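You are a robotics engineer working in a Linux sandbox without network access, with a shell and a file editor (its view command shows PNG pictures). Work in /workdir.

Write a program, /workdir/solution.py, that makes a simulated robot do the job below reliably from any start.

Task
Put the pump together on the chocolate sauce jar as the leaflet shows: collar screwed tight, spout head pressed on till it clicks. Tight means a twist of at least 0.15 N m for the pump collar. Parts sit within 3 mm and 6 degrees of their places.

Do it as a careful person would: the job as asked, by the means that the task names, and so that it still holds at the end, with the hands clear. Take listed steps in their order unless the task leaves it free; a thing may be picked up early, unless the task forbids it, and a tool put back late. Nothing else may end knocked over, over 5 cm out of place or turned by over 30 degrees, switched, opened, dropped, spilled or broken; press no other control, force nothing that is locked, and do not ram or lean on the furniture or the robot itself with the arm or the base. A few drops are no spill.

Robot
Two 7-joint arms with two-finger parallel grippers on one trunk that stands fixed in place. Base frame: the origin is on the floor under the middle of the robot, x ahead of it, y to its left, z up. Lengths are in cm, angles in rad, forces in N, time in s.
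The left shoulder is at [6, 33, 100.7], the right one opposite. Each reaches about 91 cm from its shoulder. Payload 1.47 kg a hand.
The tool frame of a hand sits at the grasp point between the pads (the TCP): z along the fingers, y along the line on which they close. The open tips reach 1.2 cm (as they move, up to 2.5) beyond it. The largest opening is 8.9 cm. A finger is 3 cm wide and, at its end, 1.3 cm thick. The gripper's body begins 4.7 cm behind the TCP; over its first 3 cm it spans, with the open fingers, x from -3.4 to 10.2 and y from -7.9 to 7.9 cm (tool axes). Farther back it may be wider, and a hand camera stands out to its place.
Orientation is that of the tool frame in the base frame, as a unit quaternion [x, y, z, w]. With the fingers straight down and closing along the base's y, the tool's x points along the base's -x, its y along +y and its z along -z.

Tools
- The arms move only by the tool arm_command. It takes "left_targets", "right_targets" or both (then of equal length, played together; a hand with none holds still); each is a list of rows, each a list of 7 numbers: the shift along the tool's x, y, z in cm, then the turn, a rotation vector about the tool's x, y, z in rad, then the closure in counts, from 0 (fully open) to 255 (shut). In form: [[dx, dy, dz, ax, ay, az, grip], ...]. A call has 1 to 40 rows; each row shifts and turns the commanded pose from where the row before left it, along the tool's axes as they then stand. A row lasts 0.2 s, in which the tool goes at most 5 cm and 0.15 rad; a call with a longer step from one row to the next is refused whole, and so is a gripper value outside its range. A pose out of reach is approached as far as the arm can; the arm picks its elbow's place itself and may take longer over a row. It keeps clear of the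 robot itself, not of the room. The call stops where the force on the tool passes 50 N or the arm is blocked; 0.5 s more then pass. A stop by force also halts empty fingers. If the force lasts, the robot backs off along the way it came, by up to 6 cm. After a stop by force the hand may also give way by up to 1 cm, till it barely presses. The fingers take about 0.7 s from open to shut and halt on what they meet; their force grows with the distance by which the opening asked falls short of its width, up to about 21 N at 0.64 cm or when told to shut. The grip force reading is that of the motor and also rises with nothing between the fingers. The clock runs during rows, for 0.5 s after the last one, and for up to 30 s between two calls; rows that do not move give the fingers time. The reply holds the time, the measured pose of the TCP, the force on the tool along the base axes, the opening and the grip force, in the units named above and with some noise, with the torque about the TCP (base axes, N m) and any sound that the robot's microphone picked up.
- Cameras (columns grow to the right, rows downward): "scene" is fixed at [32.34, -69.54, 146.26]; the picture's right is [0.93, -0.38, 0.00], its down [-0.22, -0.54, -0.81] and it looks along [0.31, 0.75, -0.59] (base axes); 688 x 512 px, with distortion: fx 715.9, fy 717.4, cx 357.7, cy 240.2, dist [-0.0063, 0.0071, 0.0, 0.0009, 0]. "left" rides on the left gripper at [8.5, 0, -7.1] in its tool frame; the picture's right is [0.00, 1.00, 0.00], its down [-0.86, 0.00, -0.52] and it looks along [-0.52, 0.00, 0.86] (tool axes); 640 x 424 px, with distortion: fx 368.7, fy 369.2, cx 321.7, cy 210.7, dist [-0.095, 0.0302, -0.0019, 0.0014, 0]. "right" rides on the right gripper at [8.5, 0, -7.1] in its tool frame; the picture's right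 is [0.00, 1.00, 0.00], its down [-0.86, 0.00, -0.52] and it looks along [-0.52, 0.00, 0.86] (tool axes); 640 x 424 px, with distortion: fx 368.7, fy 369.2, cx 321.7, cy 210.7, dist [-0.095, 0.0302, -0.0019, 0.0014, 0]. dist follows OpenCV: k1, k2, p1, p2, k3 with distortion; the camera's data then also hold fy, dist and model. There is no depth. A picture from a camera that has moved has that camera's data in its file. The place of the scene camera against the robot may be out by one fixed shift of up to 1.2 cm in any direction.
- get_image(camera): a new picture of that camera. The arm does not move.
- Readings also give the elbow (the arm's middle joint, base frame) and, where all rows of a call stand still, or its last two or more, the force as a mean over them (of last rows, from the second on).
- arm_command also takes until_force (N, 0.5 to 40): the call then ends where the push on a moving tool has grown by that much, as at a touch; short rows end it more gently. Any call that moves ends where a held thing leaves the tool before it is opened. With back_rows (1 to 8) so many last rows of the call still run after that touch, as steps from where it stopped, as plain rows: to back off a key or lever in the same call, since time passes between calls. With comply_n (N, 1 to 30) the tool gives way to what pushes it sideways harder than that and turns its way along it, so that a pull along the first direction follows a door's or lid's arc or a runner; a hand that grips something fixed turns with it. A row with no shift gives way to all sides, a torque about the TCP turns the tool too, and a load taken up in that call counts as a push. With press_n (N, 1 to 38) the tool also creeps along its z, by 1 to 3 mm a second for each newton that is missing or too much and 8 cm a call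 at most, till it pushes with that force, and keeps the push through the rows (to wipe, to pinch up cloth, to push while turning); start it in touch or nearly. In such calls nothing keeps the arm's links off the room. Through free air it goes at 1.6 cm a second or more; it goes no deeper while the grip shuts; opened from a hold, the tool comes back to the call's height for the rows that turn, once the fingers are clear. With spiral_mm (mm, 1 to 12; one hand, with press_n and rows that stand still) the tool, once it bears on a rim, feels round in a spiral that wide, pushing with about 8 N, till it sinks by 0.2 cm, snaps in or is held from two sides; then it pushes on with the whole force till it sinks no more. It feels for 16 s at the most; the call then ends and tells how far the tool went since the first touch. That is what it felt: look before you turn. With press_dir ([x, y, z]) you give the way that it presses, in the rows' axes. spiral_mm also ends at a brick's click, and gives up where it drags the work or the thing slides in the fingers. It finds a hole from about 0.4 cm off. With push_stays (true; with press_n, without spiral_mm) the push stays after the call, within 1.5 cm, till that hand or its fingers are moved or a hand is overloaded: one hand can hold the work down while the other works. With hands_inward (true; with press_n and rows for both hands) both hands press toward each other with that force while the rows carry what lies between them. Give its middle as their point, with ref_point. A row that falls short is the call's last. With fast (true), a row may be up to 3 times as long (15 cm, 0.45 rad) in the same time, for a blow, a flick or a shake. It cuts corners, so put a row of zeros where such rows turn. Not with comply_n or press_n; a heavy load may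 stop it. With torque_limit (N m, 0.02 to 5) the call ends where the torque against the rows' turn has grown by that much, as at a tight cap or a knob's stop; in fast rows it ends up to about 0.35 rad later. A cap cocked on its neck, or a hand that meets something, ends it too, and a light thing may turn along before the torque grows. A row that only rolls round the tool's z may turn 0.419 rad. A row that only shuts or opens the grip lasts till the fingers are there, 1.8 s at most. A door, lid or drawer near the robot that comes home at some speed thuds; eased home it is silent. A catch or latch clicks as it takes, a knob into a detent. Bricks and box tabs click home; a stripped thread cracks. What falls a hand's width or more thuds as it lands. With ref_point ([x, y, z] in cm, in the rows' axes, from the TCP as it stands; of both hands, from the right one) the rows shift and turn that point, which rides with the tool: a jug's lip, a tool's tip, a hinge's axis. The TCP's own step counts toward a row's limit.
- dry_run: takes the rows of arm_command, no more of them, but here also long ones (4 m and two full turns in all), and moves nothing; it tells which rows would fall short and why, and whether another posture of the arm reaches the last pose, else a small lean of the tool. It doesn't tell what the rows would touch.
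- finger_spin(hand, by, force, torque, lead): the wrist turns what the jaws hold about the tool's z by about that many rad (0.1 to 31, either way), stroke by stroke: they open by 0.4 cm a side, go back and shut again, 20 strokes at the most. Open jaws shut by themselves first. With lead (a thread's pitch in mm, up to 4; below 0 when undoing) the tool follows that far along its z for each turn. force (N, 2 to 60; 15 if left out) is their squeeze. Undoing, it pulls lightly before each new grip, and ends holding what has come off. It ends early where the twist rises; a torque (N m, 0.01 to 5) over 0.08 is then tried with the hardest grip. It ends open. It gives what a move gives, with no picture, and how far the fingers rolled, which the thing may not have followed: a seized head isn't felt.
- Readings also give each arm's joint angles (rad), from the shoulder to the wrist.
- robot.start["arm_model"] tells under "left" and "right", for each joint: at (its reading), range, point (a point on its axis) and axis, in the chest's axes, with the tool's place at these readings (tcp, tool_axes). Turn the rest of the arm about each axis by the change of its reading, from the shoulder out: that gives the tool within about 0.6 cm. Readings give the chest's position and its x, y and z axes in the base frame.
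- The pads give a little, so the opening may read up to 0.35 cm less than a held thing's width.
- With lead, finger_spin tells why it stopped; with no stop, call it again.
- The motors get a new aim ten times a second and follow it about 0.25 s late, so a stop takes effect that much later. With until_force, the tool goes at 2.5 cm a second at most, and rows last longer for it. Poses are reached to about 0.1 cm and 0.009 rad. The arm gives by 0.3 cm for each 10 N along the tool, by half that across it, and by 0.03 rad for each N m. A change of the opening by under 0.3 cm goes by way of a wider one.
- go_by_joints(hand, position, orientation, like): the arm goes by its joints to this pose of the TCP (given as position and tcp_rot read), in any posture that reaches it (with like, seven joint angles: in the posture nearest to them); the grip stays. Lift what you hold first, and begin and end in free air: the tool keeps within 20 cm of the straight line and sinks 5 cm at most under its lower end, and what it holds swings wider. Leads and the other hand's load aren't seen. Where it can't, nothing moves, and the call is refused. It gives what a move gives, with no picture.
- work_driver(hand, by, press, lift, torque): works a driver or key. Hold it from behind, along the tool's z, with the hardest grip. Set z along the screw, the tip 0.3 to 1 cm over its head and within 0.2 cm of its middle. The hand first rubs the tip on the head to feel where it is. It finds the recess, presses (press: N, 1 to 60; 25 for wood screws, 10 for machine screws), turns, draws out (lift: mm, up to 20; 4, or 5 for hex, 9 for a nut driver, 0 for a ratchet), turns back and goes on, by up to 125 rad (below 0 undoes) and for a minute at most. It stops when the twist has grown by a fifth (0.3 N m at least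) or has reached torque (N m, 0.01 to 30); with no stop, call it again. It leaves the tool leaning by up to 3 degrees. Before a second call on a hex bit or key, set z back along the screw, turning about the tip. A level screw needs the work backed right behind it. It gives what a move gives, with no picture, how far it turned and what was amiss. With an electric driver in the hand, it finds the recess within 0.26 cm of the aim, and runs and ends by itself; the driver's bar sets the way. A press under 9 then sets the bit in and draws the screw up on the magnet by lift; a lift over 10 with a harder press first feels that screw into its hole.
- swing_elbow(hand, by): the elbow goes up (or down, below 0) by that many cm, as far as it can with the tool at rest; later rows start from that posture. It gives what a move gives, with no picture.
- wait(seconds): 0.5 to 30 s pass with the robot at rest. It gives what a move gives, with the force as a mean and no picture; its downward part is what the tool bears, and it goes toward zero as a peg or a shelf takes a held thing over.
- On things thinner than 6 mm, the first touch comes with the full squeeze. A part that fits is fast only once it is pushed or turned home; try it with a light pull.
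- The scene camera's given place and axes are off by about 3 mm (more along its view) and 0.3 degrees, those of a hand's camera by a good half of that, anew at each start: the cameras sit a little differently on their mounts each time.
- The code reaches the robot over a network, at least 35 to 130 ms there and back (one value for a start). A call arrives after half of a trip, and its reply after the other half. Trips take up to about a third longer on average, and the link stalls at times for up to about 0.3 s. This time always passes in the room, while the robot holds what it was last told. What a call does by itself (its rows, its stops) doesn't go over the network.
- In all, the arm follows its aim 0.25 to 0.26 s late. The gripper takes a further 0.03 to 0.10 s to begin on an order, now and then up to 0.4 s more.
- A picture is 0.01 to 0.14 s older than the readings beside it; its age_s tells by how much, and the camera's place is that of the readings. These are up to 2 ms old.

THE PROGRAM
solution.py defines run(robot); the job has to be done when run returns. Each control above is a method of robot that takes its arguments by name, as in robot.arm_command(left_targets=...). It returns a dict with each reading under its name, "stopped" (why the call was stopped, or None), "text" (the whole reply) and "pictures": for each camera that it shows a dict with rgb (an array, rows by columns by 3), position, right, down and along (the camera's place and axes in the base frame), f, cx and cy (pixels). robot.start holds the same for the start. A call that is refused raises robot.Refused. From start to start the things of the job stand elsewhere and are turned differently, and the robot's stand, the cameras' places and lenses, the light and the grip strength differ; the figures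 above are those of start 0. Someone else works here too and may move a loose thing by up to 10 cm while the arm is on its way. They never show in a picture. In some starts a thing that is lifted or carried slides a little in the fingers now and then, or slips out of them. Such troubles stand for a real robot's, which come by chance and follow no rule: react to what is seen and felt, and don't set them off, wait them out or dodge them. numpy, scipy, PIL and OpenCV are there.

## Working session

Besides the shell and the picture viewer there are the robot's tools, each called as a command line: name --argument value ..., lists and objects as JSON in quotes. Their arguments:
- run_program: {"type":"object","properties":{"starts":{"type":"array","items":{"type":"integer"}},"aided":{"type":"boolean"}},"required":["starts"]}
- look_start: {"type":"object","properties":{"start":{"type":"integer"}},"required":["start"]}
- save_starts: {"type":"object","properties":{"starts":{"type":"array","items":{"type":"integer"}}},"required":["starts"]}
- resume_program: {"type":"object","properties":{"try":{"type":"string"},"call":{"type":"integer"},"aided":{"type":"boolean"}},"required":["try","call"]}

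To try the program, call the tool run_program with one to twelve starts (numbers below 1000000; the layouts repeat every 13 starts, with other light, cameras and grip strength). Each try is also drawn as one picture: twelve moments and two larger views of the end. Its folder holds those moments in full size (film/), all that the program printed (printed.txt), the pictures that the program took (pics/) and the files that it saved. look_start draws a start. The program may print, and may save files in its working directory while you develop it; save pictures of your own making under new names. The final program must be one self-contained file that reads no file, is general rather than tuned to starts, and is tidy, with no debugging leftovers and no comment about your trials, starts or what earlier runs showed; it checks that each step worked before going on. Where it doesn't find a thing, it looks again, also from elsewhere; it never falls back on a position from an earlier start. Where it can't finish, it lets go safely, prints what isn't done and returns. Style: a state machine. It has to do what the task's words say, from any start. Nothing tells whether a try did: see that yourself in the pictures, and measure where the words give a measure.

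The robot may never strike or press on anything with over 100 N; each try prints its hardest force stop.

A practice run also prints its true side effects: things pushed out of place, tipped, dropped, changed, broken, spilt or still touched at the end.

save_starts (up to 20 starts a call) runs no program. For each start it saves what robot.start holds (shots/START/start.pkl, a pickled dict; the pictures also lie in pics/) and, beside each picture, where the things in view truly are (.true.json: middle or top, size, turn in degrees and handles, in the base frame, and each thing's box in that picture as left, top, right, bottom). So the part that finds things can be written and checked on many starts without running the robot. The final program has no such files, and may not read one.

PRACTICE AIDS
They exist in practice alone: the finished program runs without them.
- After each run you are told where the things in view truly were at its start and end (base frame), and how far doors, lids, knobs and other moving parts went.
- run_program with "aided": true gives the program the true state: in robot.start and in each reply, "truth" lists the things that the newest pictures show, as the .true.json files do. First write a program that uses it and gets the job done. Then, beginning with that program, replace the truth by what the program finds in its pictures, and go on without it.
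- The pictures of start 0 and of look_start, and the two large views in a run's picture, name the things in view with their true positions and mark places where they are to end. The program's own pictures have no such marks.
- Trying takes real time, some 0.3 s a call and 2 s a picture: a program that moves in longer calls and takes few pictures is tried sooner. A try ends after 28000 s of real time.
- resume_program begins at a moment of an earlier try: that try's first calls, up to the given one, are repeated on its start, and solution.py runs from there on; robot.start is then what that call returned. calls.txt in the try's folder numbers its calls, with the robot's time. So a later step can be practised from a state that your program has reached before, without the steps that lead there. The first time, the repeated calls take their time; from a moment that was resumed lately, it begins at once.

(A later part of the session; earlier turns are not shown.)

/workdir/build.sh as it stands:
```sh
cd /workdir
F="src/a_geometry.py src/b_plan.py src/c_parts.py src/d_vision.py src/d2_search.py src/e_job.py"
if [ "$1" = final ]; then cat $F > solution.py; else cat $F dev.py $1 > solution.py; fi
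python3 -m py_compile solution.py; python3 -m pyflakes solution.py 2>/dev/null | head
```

View /workdir/runs/027_start14/film.png

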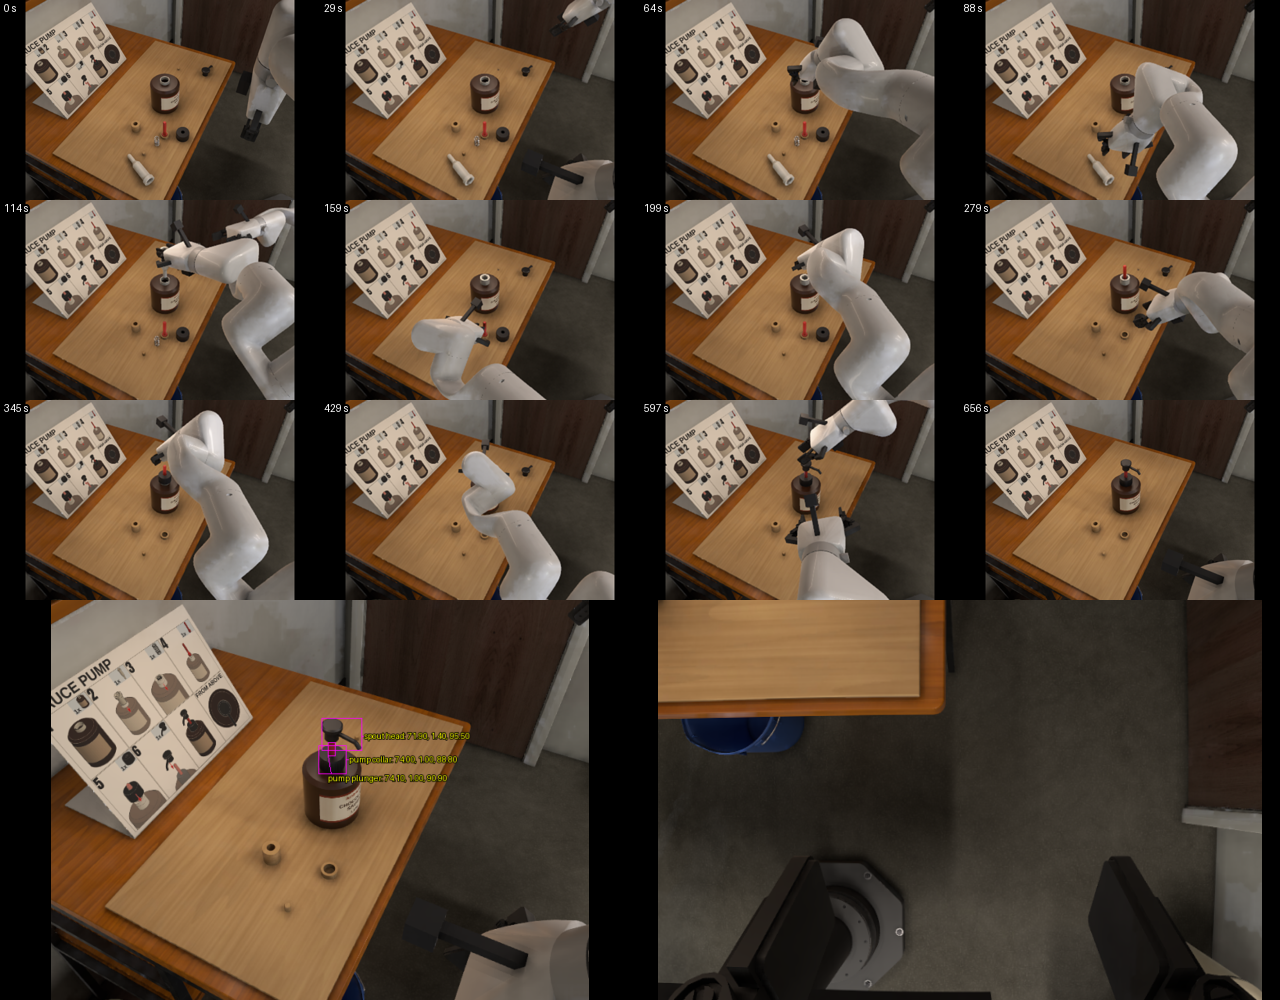

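```bash
cd /workdir; wc -l src/*.py dev.py vt.py build.sh; cat src/a_geometry.py src/b_plan.py
```

```text
  107 src/a_geometry.py
  387 src/b_plan.py
  122 src/c_parts.py
  170 src/d2_search.py
  291 src/d_vision.py
  500 src/e_job.py
   77 dev.py
   71 vt.py
    4 build.sh
 1729 total
import enum
import itertools
from collections import Counter
from contextlib import suppress
from dataclasses import dataclass, field, replace
from functools import partial

import cv2
import numpy as np
from scipy.optimize import least_squares
from scipy.spatial.transform import Rotation

# ---------------------------------------------------------------------------
# Geometry. Lengths are in cm, in the robot's base frame unless stated.
# ---------------------------------------------------------------------------

UP = np.array([0.0, 0.0, 1.0])
HANDS = ("left", "right")


def unit(v):
    return v / np.linalg.norm(v, axis=-1, keepdims=True)


def rotation(vector):
    return Rotation.from_rotvec(vector).as_matrix()


def rotation_vector(matrix):
    return Rotation.from_matrix(matrix).as_rotvec()


def yaw(degrees):
    return rotation(UP * np.radians(degrees))


def heading(v):
    return np.degrees(np.arctan2(v[1], v[0]))


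def wrap(degrees):
    return (degrees + 180.0) % 360.0 - 180.0


def tool_axes(azimuth, tilt):
    """Fingers leaning out from straight down by tilt towards azimuth, closing level.

    The hand camera is on top for a positive tilt and underneath for a negative one.
    """
    return yaw(azimuth) @ rotation([0.0, -np.radians(tilt), 0.0]) @ np.diag([1.0, -1.0, -1.0])


class Pose:
    """A place p and axes R (as columns)."""

    def __init__(self, p, R=None):
        self.p = np.array(p, float)
        self.R = np.eye(3) if R is None else np.array(R, float)

    def __matmul__(self, other):
        return Pose(self.p + self.R @ other.p, self.R @ other.R)

    @property
    def axis(self):
        return self.R[:, 2]

    @property
    def azimuth(self):
        """For a tool that closes level, the heading to which its fingers lean."""
        return heading(self.R[:, 1]) + 90

    def inverse(self):
        return Pose(-self.R.T @ self.p, self.R.T)

    def apply(self, points):
        return np.asarray(points) @ self.R.T + self.p

    def shifted(self, shift):
        return Pose(self.p + shift, self.R)

    def raised(self, height):
        return self.shifted(UP * height)

    def turned(self, R, about):
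        return Pose(about + R @ (self.p - about), R @ self.R)

    def is_near(self, other, distance, degrees):
        return (np.linalg.norm(self.p - other.p) < distance
                and np.linalg.norm(rotation_vector(self.R.T @ other.R)) < np.radians(degrees))

    def towards(self, goal, share):
        return Pose(self.p + (goal.p - self.p) * share, self.R @ rotation(rotation_vector(self.R.T @ goal.R) * share))

    def steps_to(self, goal, step, turn):
        """Even steps to goal, of at most step cm and turn rad each."""
        angle = np.linalg.norm(rotation_vector(self.R.T @ goal.R))
        count = int(np.ceil(max(np.linalg.norm(goal.p - self.p) / step, angle / turn, 1e-6)))
        return [self.towards(goal, k / count) for k in range(1, count + 1)]


def along_path(start, poses, step=3.0, turn=0.14):
    steps = [start]
    for pose in poses:
        steps += steps[-1].steps_to(pose, step, turn)
    return steps[1:]


# ---------------------------------------------------------------------------
# Kinematics and clearance
# ---------------------------------------------------------------------------

FULL_OPENING = 8.89
EASY_POSTURE = np.array([-0.6, 1.05, 1.35, 1.8, -1.6, 0.75, 0.9])
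POSTURE_SPREAD = np.array([0.5, 0.3, 0.5, 0.4, 1.6, 0.8, 1.8])
LONGEST_SWING = np.array([0.3, 0.3, 0.3, 0.3, 0.4, 0.3, 0.6])


def tip_reach(opening):
    """How far the finger tips reach beyond the TCP."""
    return float(np.interp(opening, [0.0, 2.2, 4.4, 6.7, 8.9], [2.5, 2.5, 2.35, 1.9, 1.2]))


def hand_spheres(opening):
    """The gripper as spheres (x, y, z, radius) in the tool frame."""
    tip, half = tip_reach(opening), opening / 2
    spheres = [(9.3, 0, -8, 2.4), (6, 0, -11, 1.2), (0, 0, -16, 4.6), (0, 0, -20, 4.2), (0, 0, -24, 4.6)]
    spheres += [(x, 0, -6.1, 1.6) for x in (-0.6, 2.0)]
    for s in (-1, 1):
        spheres += [(x, s * (half + 0.65), tip - z, 0.65)
                    for x in (-0.85, 0.0, 0.85) for z in (0.7, 1.8, 2.9, 4.0)]
        spheres += [(x, s * (half + 0.3), tip - 0.3, 0.3) for x in (-1.25, 1.25)]
        spheres += [(x, s * (half + 1.5), tip - 5.3, 1.3) for x in (-0.4, 0.4)]
        spheres += [(0, s * 7.2, -5.3, 1.0), (0, s * 7.3, -6.8, 1.1), (0, s * 5.8, -7.8, 1.1)]
        spheres += [(x, s * y, -6.1, 1.6) for x in (-0.6, 2.0) for y in (1.8, 3.6)]
        spheres += [(0.3, s * 1.8, z, 3.5) for z in (-9.5, -12.5)]
        spheres += [(-4.5, s * 0.8, z, 1.6) for z in (-8.8, -10.6)]
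    return np.array(spheres, float)


def hand_boxes(opening):
    """The gripper as a camera sees it: boxes (by half sizes) drawn out from one point to another."""
    tip, half = tip_reach(opening), opening / 2
    boxes = [([0.7, 0, -6.5], [0, 0, -13], [3.0, 5.5, 1.6])]
    for s in (-1, 1):
        boxes += [([0, s * (half + 0.4), tip - 0.5], [0, s * (half + 0.4), tip - 3.8], [1.5, 0.4, 0.5]),
                  ([0, s * (half + 1.0), tip - 1.5], [0, s * (half + 1.2), tip - 4.0], [1.1, 0.5, 0.5]),
                  ([0, s * (half + 1.4), tip - 5.0], [0, s * (half + 1.4), tip - 5.5], [1.7, 1.1, 1.0]),
                  ([0, s * (half + 1.6), tip - 5.5], [0, s * 5.0, -6.0], [1.3, 1.2, 1.0])]
    return [tuple(np.array(part, float) for part in box) for box in boxes]


def stacked(poses):
    return np.array([pose.p for pose in poses]), np.array([pose.R for pose in poses])


def placed(spheres, p, R):
    """Spheres of a moving frame, for many poses (p, R) of that frame."""
    centres = np.einsum("nij,mj->nmi", R, spheres[:, :3]) + p[:, None]
    return np.concatenate([centres, np.broadcast_to(spheres[:, 3:], (*centres.shape[:2], 1))], 2)


class Obstacles:
    """The board as a floor, the far side of the table as a wall, and cylinders."""

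    def __init__(self, floor, wall, cylinders):
        self.floor, self.wall = floor, wall
        self.cylinders = cylinders

    def gap_to_things(self, spheres):
        centres, gap = spheres[..., :3], self.wall - spheres[..., 0]
        for foot, top, radius in self.cylinders:
            length = np.linalg.norm(top - foot)
            offset = centres - (foot + top) / 2
            height = offset @ ((top - foot) / length)
            out = np.sqrt(np.maximum((offset ** 2).sum(-1) - height ** 2, 0.0)) - radius
            over = np.abs(height) - length / 2
            gap = np.minimum(gap, np.hypot(np.maximum(out, 0), np.maximum(over, 0))
                             + np.minimum(np.maximum(out, over), 0))
        return (gap - spheres[..., 3]).min(-1)

    def gap_to_floor(self, spheres):
        return (spheres[..., 2] - spheres[..., 3]).min(-1) - self.floor

    def gap(self, spheres):
        return np.minimum(self.gap_to_things(spheres), self.gap_to_floor(spheres))


class Kinematics:
    """One arm's model. Joint angles q come in batches, one posture to a row."""

    def __init__(self, start, hand):
        model, chest = start["arm_model"][hand], np.array(start["chest position"])
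        self.side = 1 if hand == "left" else -1
        self.at = np.array(model["at"])
        self.low, self.high = np.array(model["range"]).T
        self.points = np.array(model["point"]) + chest
        self.axes = unit(np.array(model["axis"]))
        self.cross = np.array([np.cross(np.eye(3), axis) for axis in self.axes])
        self.tool = Pose(np.array(model["tcp"]) + chest, np.array(model["tool_axes"]).T)
        self.shoulder = self.points[0]
        spread = np.random.default_rng(0).normal(size=(48, 7)) * POSTURE_SPREAD
        spread[:6] = 0
        spread[:6, 6] = np.tile([0.0, -2.0, -3.4], 2)
        spread[3:6, 4:6] = 1.6, -1.6
        self.seeds = np.clip(EASY_POSTURE + spread, self.low, self.high)

    def forward(self, q):
        """The TCP's place and axes, and a point on each joint's axis with that axis."""
        R, shift = np.tile(np.eye(3), (len(q), 1, 1)), np.zeros((len(q), 3))
        points, axes = np.empty((2, len(q), 7, 3))
        angle = (q - self.at)[..., None, None]
        for i, K in enumerate(self.cross):
            points[:, i], axes[:, i] = R @ self.points[i] + shift, R @ self.axes[i]
            R = R @ (np.eye(3) + np.sin(angle[:, i]) * K + (1 - np.cos(angle[:, i])) * (K @ K))
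            shift = points[:, i] - R @ self.points[i]
        return R @ self.tool.p + shift, R @ self.tool.R, points, axes

    @staticmethod
    def jacobian(p, points, axes):
        return np.concatenate([np.cross(axes, p[:, None] - points) / 30, axes], 2).transpose(0, 2, 1)

    def solve(self, pose, q, rounds):
        """Least-motion steps from q to the pose, as the arm makes them; also who got there."""
        for _ in range(rounds + 1):
            p, R, points, axes = self.forward(q)
            error = np.c_[(pose.p - p) / 30, rotation_vector(pose.R @ R.transpose(0, 2, 1))]
            J = self.jacobian(p, points, axes)
            JT = J.transpose(0, 2, 1)
            step = (JT @ np.linalg.solve(J @ JT + 5e-4 * np.eye(6), error[..., None]))[..., 0]
            step *= np.minimum(1, 0.4 / (np.abs(step).max(1, keepdims=True) + 1e-9))
            q = np.clip(q + step, self.low, self.high)
        return q, np.abs(error).max(1) < 3e-3

    def solve_place(self, places, q):
        """The postures nearest to q that put the TCP at these places, however it is turned."""
        for _ in range(12):
            p, _, points, axes = self.forward(q)
            J = self.jacobian(p, points, axes)[:, :3]
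            JT = J.transpose(0, 2, 1)
            step = (JT @ np.linalg.solve(J @ JT + 0.02 * np.eye(3), (places - p)[..., None] / 30))[..., 0]
            q = np.clip(q + step, self.low + 0.05, self.high - 0.05)
        return q

    def strain(self, q):
        """0 for an easy posture, more near a joint's end or a singular one, infinite at them."""
        p, _, points, axes = self.forward(q)
        agility = np.linalg.svd(self.jacobian(p, points, axes), compute_uv=False)[:, -1]
        margin = np.minimum(q - self.low, self.high - q).min(1)
        margin = np.minimum(margin, np.minimum(2.95 - q[:, 3], 2.4 - q[:, 5]))
        elbow = points[:, 3] - self.shoulder
        reach = unit(points[:, 5] - self.shoulder)
        outward = unit(np.cross(UP, reach))
        swivel = np.arctan2(self.side * (elbow * outward).sum(1), (elbow * np.cross(reach, outward)).sum(1))
        strain = (np.maximum(0, 1 - agility / 0.22) * 2 + np.maximum(0, 1 - margin / 0.6) * 1.5
                  + np.maximum(0, np.abs(swivel - 0.8) - 0.4))
        return np.where((agility < 0.045) | (margin < 0.1), np.inf, strain)

    def follow(self, q, poses):
        """The postures along the poses, and the worst strain up to each."""
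        postures, strains, worst = [], [], np.zeros(len(q))
        for pose in poses:
            q, there = self.solve(pose, q, 3)
            worst = np.maximum(worst, np.where(there, self.strain(q), np.inf))
            postures.append(q)
            strains.append(worst)
        return np.array(postures), np.array(strains)

    def link_spheres(self, q):
        points = self.forward(q)[2]
        shoulder, elbow, wrist, flange = points[:, 0], points[:, 3], points[:, 5], points[:, 6]
        centres = [shoulder, (shoulder + elbow) / 2, elbow, (2 * elbow + wrist) / 3,
                   (elbow + 2 * wrist) / 3, wrist, flange]
        radii = np.broadcast_to([[8.0], [9.0], [9.5], [9.0], [8.0], [7.5], [4.5]], (len(q), 7, 1))
        return np.concatenate([np.stack(centres, 1), radii], 2)


class Dropped(Exception):
    """What a hand held has left its fingers."""


class Blocked(Exception):
    """A move that should have been free was stopped or refused."""


@dataclass
class Load:
    part: "Thing"
    held: Pose  # the part in the tool frame
    width: float
    taken_at: Pose  # the tool when it took the part


class Arm:
    """One arm: its readings, its moves, and routes that keep it clear of the table's things."""

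    def __init__(self, robot, hand, readings):
        self.robot, self.hand, self.readings = robot, hand, readings
        self.model = Kinematics(robot.start, hand)
        self.side = self.model.side
        self.aim = self.pose
        self.closure = 0
        self.load = None
        self.mount_error = np.zeros(6)
        self.other = None

    def reading(self, name):
        return np.array(self.readings[f"{self.hand}_{name}"], float)

    @property
    def pose(self):
        return Pose(self.reading("position"), Rotation.from_quat(self.reading("tcp_rot")).as_matrix())

    @property
    def q(self):
        return self.reading("joint angles")

    @property
    def opening(self):
        return float(self.reading("width"))

    def grips(self, width):
        return abs(self.opening - width) < 0.45 and self.reading("gripper_force") > 5

    def call(self, control, aim, may_stop=False, **arguments):
        """Run a control that should leave the tool at aim, and check what became of it."""
        try:
            reply = control(**arguments)
        except self.robot.Refused as refusal:
            raise Blocked(str(refusal)) from refusal
        self.readings.update(reply)
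        arrived = not reply["stopped"] and "press_n" not in arguments and self.pose.is_near(aim, 0.4, 2)
        self.aim = aim if arrived else self.pose
        for arm in (self, self.other):
            if arm.load and not arm.grips(arm.load.width):
                arm.load = None
                raise Dropped
        if reply["stopped"] and not may_stop:
            raise Blocked(reply["stopped"])
        return reply

    def move(self, *poses, step=3.0, turn=0.14, still=0, **options):
        """Straight moves through the poses, then still rows. Returns the last reply."""
        steps = [self.aim] + along_path(self.aim, poses, step, turn)
        steps += steps[-1:] * still
        changes = [a.inverse() @ b for a, b in zip(steps, steps[1:])]
        rows = [[*change.p.tolist(), *rotation_vector(change.R).tolist(), self.closure] for change in changes]
        for first in range(0, len(rows), 40):
            reply = self.call(self.robot.arm_command, steps[:first + 41][-1], bool(options),
                              **{f"{self.hand}_targets": rows[first:first + 40]}, **options)
            if reply["stopped"]:
                break
        return reply

    def reach(self, pose, tolerance=0.4):
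        """Move to a pose in free air, and make up for what the arm falls short of it."""
        self.move(pose, still=1)
        self.settle(pose, tolerance)

    def settle(self, pose, tolerance):
        for _ in range(3):
            if self.pose.is_near(pose, tolerance, 0.9):
                break
            self.aim = self.pose
            self.move(pose, still=1)

    def grip(self, opening):
        closure = int(np.clip(round(255 * (1 - opening / FULL_OPENING)), 0, 255))
        if closure != self.closure:
            self.closure = closure
            self.move(still=1)

    def let_go(self, lift=4.0):
        self.load = None
        self.grip(self.opening + 2.0)
        self.reach(self.pose.raised(lift))

    def look(self):
        return View(self, self.robot.get_image(camera=self.hand)["pictures"][self.hand])

    def spheres(self, q):
        p, R, _, _ = self.model.forward(q)
        hand = hand_spheres(self.opening)
        if self.load:
            hand = np.r_[hand, self.load.part.spheres(self.load.held)]
        return np.concatenate([placed(hand, p, R), self.model.link_spheres(q)], 1)

    def gap_to_other(self, spheres):
        other = self.other.spheres(self.other.q[None])[0]
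        mine, other = spheres[:, spheres[0, :, 3] > 1.05], other[other[:, 3] > 1.05]
        distance = np.linalg.norm(mine[:, :, None, :3] - other[:, :3], axis=-1)
        return (distance - mine[:, :, None, 3] - other[:, 3]).min((1, 2))

    def strains(self, poses):
        """For each pose, the strain of the easiest posture that reaches it."""
        seeds = self.model.seeds[:10]
        many = Pose(*(np.repeat(a, len(seeds), 0) for a in stacked(poses)))
        q, there = self.model.solve(many, np.tile(seeds, (len(poses), 1)), 22)
        return np.where(there, self.model.strain(q), np.inf).reshape(len(poses), -1).min(1)

    def posture_for(self, poses, obstacles):
        """The best posture in which to begin a run through the poses, and its strain."""
        model = self.model
        q, there = model.solve(poses[-1], np.r_[model.seeds, self.q[None]], 30)
        q = q[there & np.isfinite(model.strain(q))]
        if not len(q):
            return None, np.inf
        postures, strains = model.follow(q, [poses[-1]] + along_path(poses[-1], poses[-2::-1], 4.0))
        links = model.link_spheres(postures.reshape(-1, 7))
        gap = obstacles.gap(links).reshape(len(postures), -1).min(0)
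        gap = np.minimum(gap, self.gap_to_other(self.spheres(postures[-1])))
        cost = (strains[-1] + 0.06 * np.abs(postures[-1] - self.q).sum(1)
                + 0.04 * np.abs(postures[-1] - EASY_POSTURE).sum(1) + np.where(gap < 1.0, np.inf, 0))
        best = cost.argmin()
        return (postures[-1, best], strains[-1, best]) if np.isfinite(cost[best]) else (None, np.inf)

    def column(self, pose, q, obstacles):
        """Poses with postures, up from this one in steps, drawn in where the reach ends."""
        column = [(pose, q)]
        inward = unit((self.model.shoulder - pose.p) * [1, 1, 0])
        least = min(1.0, obstacles.gap_to_things(self.spheres(q[None]))[0] - 0.3)
        while pose.p[2] < obstacles.floor + 34:
            for pull in (0.0, 2.5, 6.0):
                higher = pose.shifted(UP * 4 + inward * pull)
                postures, strains = self.model.follow(q[None], along_path(pose, [higher], 2.0))
                if (strains[-1, 0] < 2.2 or pull > 5 and np.isfinite(strains[-1, 0])) \
                        and obstacles.gap_to_things(self.spheres(postures[:, 0])).min() > least:
                    break
            else:
                break
            pose, q = higher, postures[-1, 0]
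            column.append((pose, q))
        return column

    def is_clear(self, q, obstacles):
        spheres = self.spheres(q)
        return obstacles.gap(spheres).min() > 2.0 and self.gap_to_other(spheres).min() > 2.0

    def swing_is_clear(self, q0, q1, obstacles):
        q = np.linspace(q0, q1, 3 + int(np.abs(q1 - q0).max() / 0.1))
        p = self.model.forward(q)[0]
        return (np.linalg.norm(p - np.linspace(p[0], p[-1], len(p)), axis=1).max() < 10
                and p[:, 2].min() > min(p[0, 2], p[-1, 2]) - 3.5 and self.is_clear(q, obstacles))

    def swings_between(self, q0, q1, obstacles):
        """Postures that lead from q0 to q1 by short straight swings of the joints, or None."""
        ends = self.model.forward(np.array([q0, q1]))[0]
        count = 2 + int(np.abs((q1 - q0) / LONGEST_SWING).max())
        direct = np.linspace(q0, q1, count)
        for chain in (self.model.solve_place(np.linspace(*ends, count), direct), direct):
            if all(self.swing_is_clear(a, b, obstacles) for a, b in zip(chain, chain[1:])):
                return chain[1:]
        return None

    def swing(self, q, pose=None):
        if pose is None:
            p, R, _, _ = self.model.forward(q[None])
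            pose = Pose(p[0], R[0])
        self.call(self.robot.go_by_joints, pose, hand=self.hand, position=pose.p.tolist(),
                  orientation=Rotation.from_matrix(pose.R).as_quat().tolist(), like=q.tolist())

    def travel(self, poses, obstacles):
        """Go up, across and down to the first pose, in a posture that suits all the poses."""
        model = self.model
        q, strain = self.posture_for(poses, obstacles)
        if q is None:
            return False
        outs, ins = self.column(self.aim, self.q, obstacles), self.column(poses[0], q, obstacles)
        by_joints = None
        for height in np.arange(min(self.aim.p[2], poses[0].p[2]), obstacles.floor + 42, 4.0):
            rise, fall = ([c for c in column if c is column[0] or c[0].p[2] < height + 2]
                          for column in (outs, ins))
            up, down = [p for p, _ in rise[1:]], [p for p, _ in fall[::-1]]
            across = along_path(rise[-1][0], down[:1])
            postures, strains = model.follow(rise[-1][1][None], across + along_path(down[0], down[1:] + poses[1:]))
            if strains[-1, 0] < strain + 0.4 and self.is_clear(postures[:len(across), 0], obstacles):
                self.move(*up, *down, still=1)
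                return self.pose.is_near(poses[0], 2, 6)
            if by_joints is None:
                stops = self.swings_between(rise[-1][1], fall[-1][1], obstacles)
                by_joints = None if stops is None else (up, stops, down)
            else:
                break
        if by_joints is None:
            return False
        up, stops, down = by_joints
        if up:
            self.move(*up)
        for stop in stops[:-1]:
            self.swing(stop)
        self.swing(stops[-1], down[0])
        self.move(*down[1:], still=1)
        return self.pose.is_near(poses[0], 2, 6)
```

```bash
cd /workdir; cat src/c_parts.py src/d_vision.py
```

```text
# ---------------------------------------------------------------------------
# The things of the job. A thing's frame sits at the middle of its lower end, with z up
# as it is fitted; x points along the spout, or to the middle of the jar's label.
# ---------------------------------------------------------------------------


def turned_profile(*profile):
    """Cones (foot, top, foot radius, top radius) for a profile of (height, radius) pairs."""
    return [(UP * h0, UP * h1, r0, r1) for (h0, r0), (h1, r1) in zip(profile, profile[1:]) if h1 > h0]


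@dataclass(frozen=True)
class Hold:
    """A way to hold a part: the fingers' tilt, and where they cross its axis and how deep."""
    tilt: float
    height: float
    depth: float
    width: float
    cost: float = 0.0

    def tool(self, azimuth):
        R = tool_axes(azimuth, self.tilt)
        return Pose(UP * self.height - R[:, 2] * self.depth, R)


@dataclass(eq=False)
class Thing:
    name: str
    colour: str
    cones: list
    bores: list = field(default_factory=list)  # (height, radius) of the holes in its end faces
    rests: list = field(default_factory=list)  # the ways it can lie on the board, as poses
    holds: list = field(default_factory=list)
    seat: float = 0.0  # height of its origin over the jar's foot, once fitted
    entry: float = 0.0  # the same height where it first meets the pump

    @property
    def length(self):
        return max(top[2] for _, top, _, _ in self.cones)

    @property
    def middle(self):
        return UP * self.length / 2

    def looks_round(self, pose):
        """Whether turning it about the vertical would change nothing."""
        return abs(pose.axis[2]) > 0.99 and all(top[0] == 0 for _, top, _, _ in self.cones)

    def cones_at(self, pose):
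        return [(pose.apply(foot), pose.apply(top), r0, r1) for foot, top, r0, r1 in self.cones]

    def cylinders(self, pose):
        return [(foot, top, max(r0, r1)) for foot, top, r0, r1 in self.cones_at(pose)]

    def spheres(self, pose):
        return np.array([[*(foot + (top - foot) * s), radius]
                         for foot, top, radius in self.cylinders(pose)
                         for s in np.linspace(0, 1, 2 + int(np.linalg.norm(top - foot) / 2.5))])


def cones_of(poses, *without):
    return [cone for thing, pose in poses.items() if thing not in without for cone in thing.cones_at(pose)]


def resting(tip, height, roll=0.0):
    """A thing tipped over towards its x by that many degrees, its origin at that height."""
    return Pose(UP * height, rotation([0.0, np.radians(tip), 0.0]) @ yaw(roll))


JAR_RADIUS = 5.58
JAR_SHOULDER = 11.62
LABEL_HEIGHTS = (3.4, 9.0)
LABEL_HALF_ANGLE = 78
NECK_TOP = 13.9
FLANGE_TOP = 14.9
THREAD_PITCH = 0.3
THREAD_LENGTH = 0.9
SPOUT = [(np.array([1.0, 0, 1.75]), np.array([5.0, 0, 1.75]), 0.4, 0.4),
         (np.array([5.0, 0, 1.75]), np.array([6.0, 0, 0.85]), 0.4, 0.4)]

JAR = Thing(
    "jar", "any",
    turned_profile((0, JAR_RADIUS), (JAR_SHOULDER, JAR_RADIUS), (12.45, 4.8), (12.45, 1.77), (NECK_TOP, 1.77)))
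BARREL = Thing(
    "barrel", "white",
    turned_profile((0, 0.5), (0.3, 0.67), (3.6, 0.67), (4.85, 1.4), (11.2, 1.4), (11.2, 1.8), (12.3, 1.8)),
    bores=[(12.3, 1.32)],
    rests=[resting(87, 1.2)],
    holds=[Hold(90, 9.4, 1.4, 2.8), Hold(75, 9.1, 1.2, 2.8, 0.1), Hold(60, 8.6, 0.9, 2.8, 0.3),
           Hold(90, 9.4, 1.9, 2.8, 0.4), Hold(105, 9.1, 1.6, 2.8, 0.6),
           Hold(90, 12.0, 1.3, 3.55, 0.5), Hold(70, 12.0, 1.2, 3.55, 0.5), Hold(50, 12.1, 0.8, 3.55, 0.6)],
    seat=2.6, entry=NECK_TOP)
SPRING = Thing(
    "spring", "metal", turned_profile((0.05, 0.88), (3.85, 0.88)),
    rests=[resting(0, 0), resting(90, 0.9)],
    holds=[Hold(45, 4.4, 0, 1.77), Hold(32, 4.5, 0, 1.77, 0.4), Hold(60, 4.1, 0, 1.77, 0.4),
           Hold(90, 3.6, 1.95, 1.77, 0.6), Hold(75, 3.7, 1.9, 1.77, 0.7)],
    seat=7.9, entry=FLANGE_TOP)
PLUNGER = Thing(
    "plunger", "red",
    turned_profile((0, 0.8), (0.25, 1.0), (1.25, 1.0), (1.25, 0.575), (8.3, 0.575), (8.5, 0.5)),
    rests=[resting(0, 0), resting(93, 1.0)],
    holds=[Hold(45, 7.6, 0, 1.13), Hold(32, 7.8, 0, 1.13, 0.4), Hold(60, 7.4, 0, 1.13, 0.3),
           Hold(90, 6.3, 2.1, 1.13, 0.6), Hold(75, 6.3, 2.05, 1.13, 0.7)],
    seat=11.9, entry=FLANGE_TOP)
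COLLAR = Thing(
    "collar", "dark", turned_profile((0, 2.39), (2.9, 2.33)),
    bores=[(2.9, 0.645), (0, 1.95)],
    rests=[resting(0, 0), resting(90, 2.4), resting(180, 2.9)],
    holds=[Hold(44, 3.2, 0, 4.75), Hold(58, 3.0, 0, 4.75, 0.3), Hold(44, 4.1, 0, 4.75, 0.6),
           Hold(90, 2.0, 0.3, 4.75, 0.8), Hold(70, 2.4, 0.3, 4.75, 0.8)],
    seat=12.55, entry=20.4)
HEAD = Thing(
    "spout head", "dark",
    turned_profile((0, 1.28), (2.4, 1.28), (2.4, 1.9), (2.85, 1.9), (3.1, 1.62)) + SPOUT,
    bores=[(0, 0.6)],
    rests=[resting(0, 0), resting(180, 3.1)],
    holds=[Hold(45, 3.3, 0, 3.75), Hold(32, 3.3, 0, 3.75, 0.4), Hold(60, 3.1, 0, 3.75, 0.3)],
    seat=19.15, entry=20.4)
PARTS = (BARREL, SPRING, PLUNGER, COLLAR, HEAD)


# ---------------------------------------------------------------------------
# Pictures, and fitting the things' shapes to the edges in them
# ---------------------------------------------------------------------------

CAMERA_PLACE = np.array([8.5, 0.0, -7.1])
CAMERA_LOOK = unit(np.array([-0.52, 0.0, 0.86]))
MOUNT_SPREAD = np.array([0.15, 0.15, 0.25, 0.003, 0.003, 0.003])
TRIALS = np.random.default_rng(0).normal(size=(900, 6)) * np.linspace(0, 1.3, 900)[:, None] ** 0.3


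def ramp(x, low, high):
    return np.clip((x - low) / (high - low), 0.0, 1.0)


def disc(radius):
    return cv2.getStructuringElement(cv2.MORPH_ELLIPSE, (2 * int(radius) + 1,) * 2)


def circle(axis, angles):
    """Unit vectors across the axis at these angles, and the directions in which they turn."""
    u = unit(np.cross([0.0, 1.0, 1e-3], axis))
    v = np.cross(axis, u)
    cos, sin = np.cos(angles)[:, None], np.sin(angles)[:, None]
    return cos * u + sin * v, cos * v - sin * u


def within(cones, points):
    inside = np.zeros(points.shape[:-1], bool)
    for foot, top, r0, r1 in cones:
        offset, length = points - foot, np.linalg.norm(top - foot)
        height = offset @ ((top - foot) / length)
        radius = r0 + (r1 - r0) * height / length - 0.03
        inside |= (height > 0) & (height < length) & ((offset ** 2).sum(-1) - height ** 2 < radius ** 2)
    return inside


def sample(image, pixels):
    return cv2.remap(image, pixels.astype(np.float32), None, cv2.INTER_LINEAR, borderMode=cv2.BORDER_REPLICATE)


class View:
    """A hand camera's picture, its colours judged against the wood of the board."""

    def __init__(self, arm, picture):
        self.arm = arm
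        self.given = Pose(picture["position"], np.c_[picture["right"], picture["down"], picture["along"]])
        self.focal = np.array([picture["f"], picture["fy"]])
        self.centre = np.array([picture["cx"], picture["cy"]])
        self.dist = np.array(picture["dist"], float)

        rgb = cv2.GaussianBlur(picture["rgb"].astype(np.float32), (0, 0), 0.8)
        r, g, b = np.log(rgb + 4).transpose(2, 0, 1)
        wood = (np.abs(r - g - 0.3) < 0.2) & (np.abs(b - g + 0.5) < 0.25) & (g > 4.1)
        warm, cool, light = (c - np.median(c[wood] if wood.any() else c) for c in (r - g, b - g, g))
        self.image = np.dstack([rgb / np.exp(np.median(g - light)), np.clip(warm, -0.25, 0.0) * 1.2])
        self.light = light
        pale, red = ramp(cool, 0.08, 0.22), ramp(warm + cool / 2, 0.3, 0.5)
        other = np.maximum(pale, ramp(-light, 0.65, 0.95))
        self.colours = {
            "any": np.maximum(other, red),
            "white": pale * ramp(light, -0.6, -0.1) * (1 - red),
            "dark": ramp(-warm, 0.05, 0.19) * ramp(-light, 0.0, 0.35),
            "metal": cv2.morphologyEx(ramp(cool, 0.05, 0.16) * (1 - red), cv2.MORPH_CLOSE, disc(4)),
            "red": red}
        self.carried = {one.load.part: one.pose @ one.load.held for one in (arm, arm.other) if one.load}
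        self.free = self.without_hands()
        self.table = self.table_top()

    @property
    def camera(self):
        error = self.arm.mount_error
        return self.given @ Pose(error[:3], rotation(error[3:]))

    def project(self, points):
        camera = self.camera
        local = (points - camera.p) @ camera.R
        x, y = np.moveaxis(np.clip(local[..., :2] / np.maximum(local[..., 2:], 0.5), -2, 2), -1, 0)
        k1, k2, p1, p2, k3 = self.dist
        r2 = x * x + y * y
        radial = 1 + r2 * (k1 + r2 * (k2 + r2 * k3))
        return np.stack([x * radial + 2 * p1 * x * y + p2 * (r2 + 2 * x * x),
                         y * radial + 2 * p2 * x * y + p1 * (r2 + 2 * y * y)], -1) * self.focal + self.centre

    def ray(self, pixel):
        plain = cv2.undistortPoints(((pixel - self.centre) / self.focal).reshape(1, 1, 2), np.eye(3), self.dist)
        return self.camera.R @ unit(np.append(plain, 1.0))

    def at_height(self, pixel, height):
        ray = self.ray(pixel)
        return self.camera.p + ray * (height - self.camera.p[2]) / min(ray[2], -0.05)

    def scale(self, point):
        """Pixels to the cm at that point."""
        return self.focal[0] / max((point - self.camera.p) @ self.camera.axis, 3.0)

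    def shows(self, pixels, mask):
        height, width = mask.shape
        x, y = np.moveaxis(np.round(pixels).astype(int), -1, 0)
        return (x >= 0) & (x < width) & (y >= 0) & (y < height) & (mask[y.clip(0, height - 1), x.clip(0, width - 1)] > 0)

    def silhouette(self, cones, margin=0):
        mask = np.zeros(np.add(self.light.shape, 2 * margin), np.uint8)
        for foot, top, r0, r1 in cones:
            across, _ = circle(unit(top - foot), np.linspace(0, 2 * np.pi, 32))
            corners = np.round((self.project(np.r_[foot + r0 * across, top + r1 * across]) + margin) * 8)
            cv2.fillConvexPoly(mask, cv2.convexHull(corners.astype(np.int32)), 1, shift=3)
        return mask

    def without_hands(self):
        mask = np.ones(self.light.shape, np.uint8)
        for arm in (self.arm, self.arm.other):
            for foot, top, half in hand_boxes(arm.opening):
                corners = arm.pose.apply([end + half * np.array(signs) for end in (foot, top)
                                          for signs in itertools.product((-1, 1), repeat=3)])
                if ((corners - self.given.p) @ self.given.axis).min() > 1.5:
                    cv2.fillConvexPoly(mask, cv2.convexHull(self.project(corners).astype(np.int32)), 0)
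        return cv2.erode(mask, disc(3), borderValue=0) > 0

    def table_top(self):
        count, labels, stats, _ = cv2.connectedComponentsWithStats((self.colours["any"] < 0.3).astype(np.uint8))
        mask = np.zeros(labels.shape, np.uint8)
        if count > 1:
            areas = stats[1:, cv2.CC_STAT_AREA]
            wood = np.isin(labels, 1 + np.flatnonzero(areas > areas.max() / 5))
            cv2.fillConvexPoly(mask, cv2.convexHull(cv2.findNonZero(wood.astype(np.uint8))), 1)
        return cv2.erode(mask, disc(3)) > 0


def contour(thing, eye, spacing):
    """Points on the thing's rims and side lines as seen from eye, each with the line's direction."""
    rims = {(0.0, 0.0, height, radius): UP for height, radius in thing.bores}
    points, directions = [], []
    for foot, top, r0, r1 in thing.cones:
        axis, length = unit(top - foot), np.linalg.norm(top - foot)
        rims.update({(*foot, r0): axis, (*top, r1): axis})
        (u,), (v,) = circle(axis, np.zeros(1))
        x, y, z = (eye - foot) @ u, (eye - foot) @ v, (eye - foot) @ axis
        grazing = (r0 + (r1 - r0) * z / length) / (np.hypot(x, y) + 1e-9)
        if abs(grazing) < 1:
            for across in circle(axis, np.arctan2(y, x) + np.arccos(grazing) * np.array([-1, 1]))[0]:
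                a, b = foot + r0 * across, top + r1 * across
                line = np.linspace(a, b, 2 + int(length / spacing))[1:-1]
                points.append(line)
                directions.append(np.broadcast_to(unit(b - a), line.shape))
    for (*centre, radius), axis in rims.items():
        across, along = circle(axis, np.arange(0, 2 * np.pi, spacing / radius))
        points.append(centre + radius * across)
        directions.append(along)
    return np.concatenate(points), np.concatenate(directions)


class Trace:
    """A thing's visible edges in one view, and how much the picture is an edge to either side."""

    def __init__(self, view, thing, pose, covers, reach):
        self.view, self.reach = view, reach
        eye, cones = view.camera.p, thing.cones_at(pose)
        spacing = np.clip(3 / view.scale(pose.apply(thing.middle)), 0.08, 0.25)
        local, directions = contour(thing, pose.inverse().apply(eye), spacing)
        points = pose.apply(local)
        pixels = view.project(points)
        along = (view.project(pose.apply(local + 0.01 * spacing * directions)) - pixels) * 100
        normals = unit(along + 1e-9) @ [[0, 1], [-1, 0]]
        evenly = np.diff(np.cumsum(np.linalg.norm(along, axis=1)) // 3.5, prepend=0) > 0
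        keep = np.flatnonzero(evenly & view.shows(pixels, view.free))
        steps = np.geomspace(0.7, 16, 36)[:, None] - 0.6
        sight = points[keep, None] + unit(eye - points[keep])[:, None] * steps
        keep = keep[~within([*cones, *covers, *cones_of(view.carried, thing)], sight).any(1)]
        self.points, self.pixels, self.normals = local[keep], pixels[keep], normals[keep]

        shape = view.silhouette(cones)
        ahead, behind = (view.shows(self.pixels + side * self.normals, shape) for side in (2.5, -2.5))
        self.normals[ahead & ~behind] *= -1
        self.outline = ahead != behind
        self.strength = self.edge_strength(thing.colour) if len(keep) else np.zeros((0, 2 * reach + 1))

    def edge_strength(self, colour):
        view, width = self.view, 2 * self.reach + 1
        offsets = np.arange(-self.reach - 4, self.reach + 5)[:, None]
        pixels = self.pixels[:, None] + self.normals[:, None] * offsets
        image, own = sample(view.image, pixels), sample(view.colours[colour], pixels)
        slope = np.linalg.norm(image[:, 5:5 + width] - image[:, 3:3 + width], axis=-1)
        leaving = sum(own[:, 4 - k:4 - k + width] - own[:, 4 + k:4 + k + width] for k in (2, 3, 4)) / 3
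        slope *= np.where(self.outline[:, None], 0.12 + np.maximum(leaving, 0), 0.0 if colour == "metal" else 0.5)
        return slope / (slope + 0.12) * view.shows(pixels[:, 4:-4], view.free)

    def offsets(self, pose):
        """How far out along their normals the edges lie with the thing at this pose."""
        return ((self.view.project(pose.apply(self.points)) - self.pixels) * self.normals).sum(1)

    def peaks(self):
        """The offset of the nearest clear edge in the picture for each edge point, and its strength."""
        rows = np.arange(len(self.points))
        nearness = np.exp(-(np.arange(1 - self.reach, self.reach) / 3.0) ** 2)
        inner = self.strength[:, 1:-1]
        crest = (inner >= self.strength[:, :-2]) & (inner > self.strength[:, 2:])
        best = (inner * crest * nearness).argmax(1) + 1
        before, at, after = (self.strength[rows, best + k] for k in (-1, 0, 1))
        fraction = np.clip((after - before) / (2 * (2 * at - before - after) + 1e-9), -0.5, 0.5)
        return best - self.reach + fraction, at * crest[rows, best - 1]


@dataclass
class Fit:
    pose: Pose
    support: float = 0.0  # the share of the outline that lies on an edge in the pictures
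    detail: float = 0.0  # the same for the edges inside the outline
    traces: list = field(default_factory=list)

    @property
    def good(self):
        return self.support > 0.55

    @property
    def quality(self):
        return self.support + self.detail / 2


def shifts(spread, *directions):
    return [np.r_[spread * np.asarray(direction), 0, 0, 0] for direction in directions]


def turns(degrees, *axes):
    return [np.r_[0, 0, 0, np.radians(degrees) * np.asarray(axis)] for axis in axes]


def fit(thing, guess, views, freedoms, pivot=None, covers=()):
    """The pose near guess at which the thing's edges lie best on those in the views.

    Each freedom is a shift and a turn about the pivot, as large as the guess may be off.
    Cones in covers may hide the thing. The search narrows until it is within a pixel or two,
    and least squares take it from there.
    """
    freedoms, count = np.array(freedoms), len(freedoms)
    pivot = guess.p if pivot is None else pivot

    def place(x):
        move = x @ freedoms
        return guess.turned(rotation(move[3:]), pivot).shifted(move[:3])

    def traced(x, reach):
        traces = [Trace(view, thing, place(x), covers, reach) for view in views]
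        slopes = [np.concatenate([t.offsets(place(x + 1e-3 * e)) for t in traces]) * 1e3 for e in np.eye(count)]
        return traces, np.array(slopes).T

    x, span = np.zeros(count), 24.0
    while span > 1:
        reach = int(2.2 * span) + 2
        traces, J = traced(x, reach)
        if len(J) < 12:
            return Fit(guess)
        span = min(span, 1.5 * np.sqrt((J ** 2).sum(1).mean()))
        spread = np.linalg.cholesky(np.linalg.inv(np.eye(count) + J.T @ J / len(J) / span ** 2))
        trials = TRIALS[:, :count] @ spread.T
        strength = cv2.GaussianBlur(np.concatenate([t.strength for t in traces]), (0, 1), span / 4, sigmaY=1)
        columns = np.clip(np.round(trials @ J.T).astype(int) + reach, 0, 2 * reach)
        votes = strength[np.arange(len(J)), columns].mean(1)
        x = x + trials[(30 * votes / (votes.max() + 1e-9) - ((x + trials) ** 2).sum(1) / 2).argmax()]
        span /= 2.2
    for _ in range(3):
        traces, J = traced(x, 4)
        if len(J) < 12:
            return Fit(guess)
        found, strength = np.concatenate([t.peaks() for t in traces], 1)
        step = np.zeros(count)
        for _ in range(6):
            weight = strength / (1 + (found - J @ step) ** 2) ** 2 * 400 / max(len(J), 100)
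            step = np.linalg.solve(J.T @ (J * weight[:, None]) + np.eye(count), J.T @ (found * weight) - x)
        x = x + step
    outline = np.concatenate([t.outline for t in traces])
    good = (np.abs(found - J @ step) < 1.6) & (strength > 0.2)
    return Fit(place(x), *(good[kind].sum() / max(kind.sum(), 12) for kind in (outline, ~outline)), traces)


def calibrate(pose, fits, arms):
    """Settle how each camera sits on its mount, from one still thing fitted view by view."""
    traces = [trace for one in fits for trace in one.traces]
    peaks = [trace.peaks() for trace in traces]

    def misfit(x):
        for arm, error in zip(arms, x[3:].reshape(-1, 6)):
            arm.mount_error = error * MOUNT_SPREAD
        errors = [(trace.offsets(pose.shifted(x[:3])) - found) * strength * (np.abs(found) < 1.5) / 3
                  for trace, (found, strength) in zip(traces, peaks)]
        return np.concatenate(errors + [x[3:]])

    best = least_squares(misfit, np.zeros(3 + 6 * len(arms))).x
    misfit(best)
    return pose.shifted(best[:3])
```

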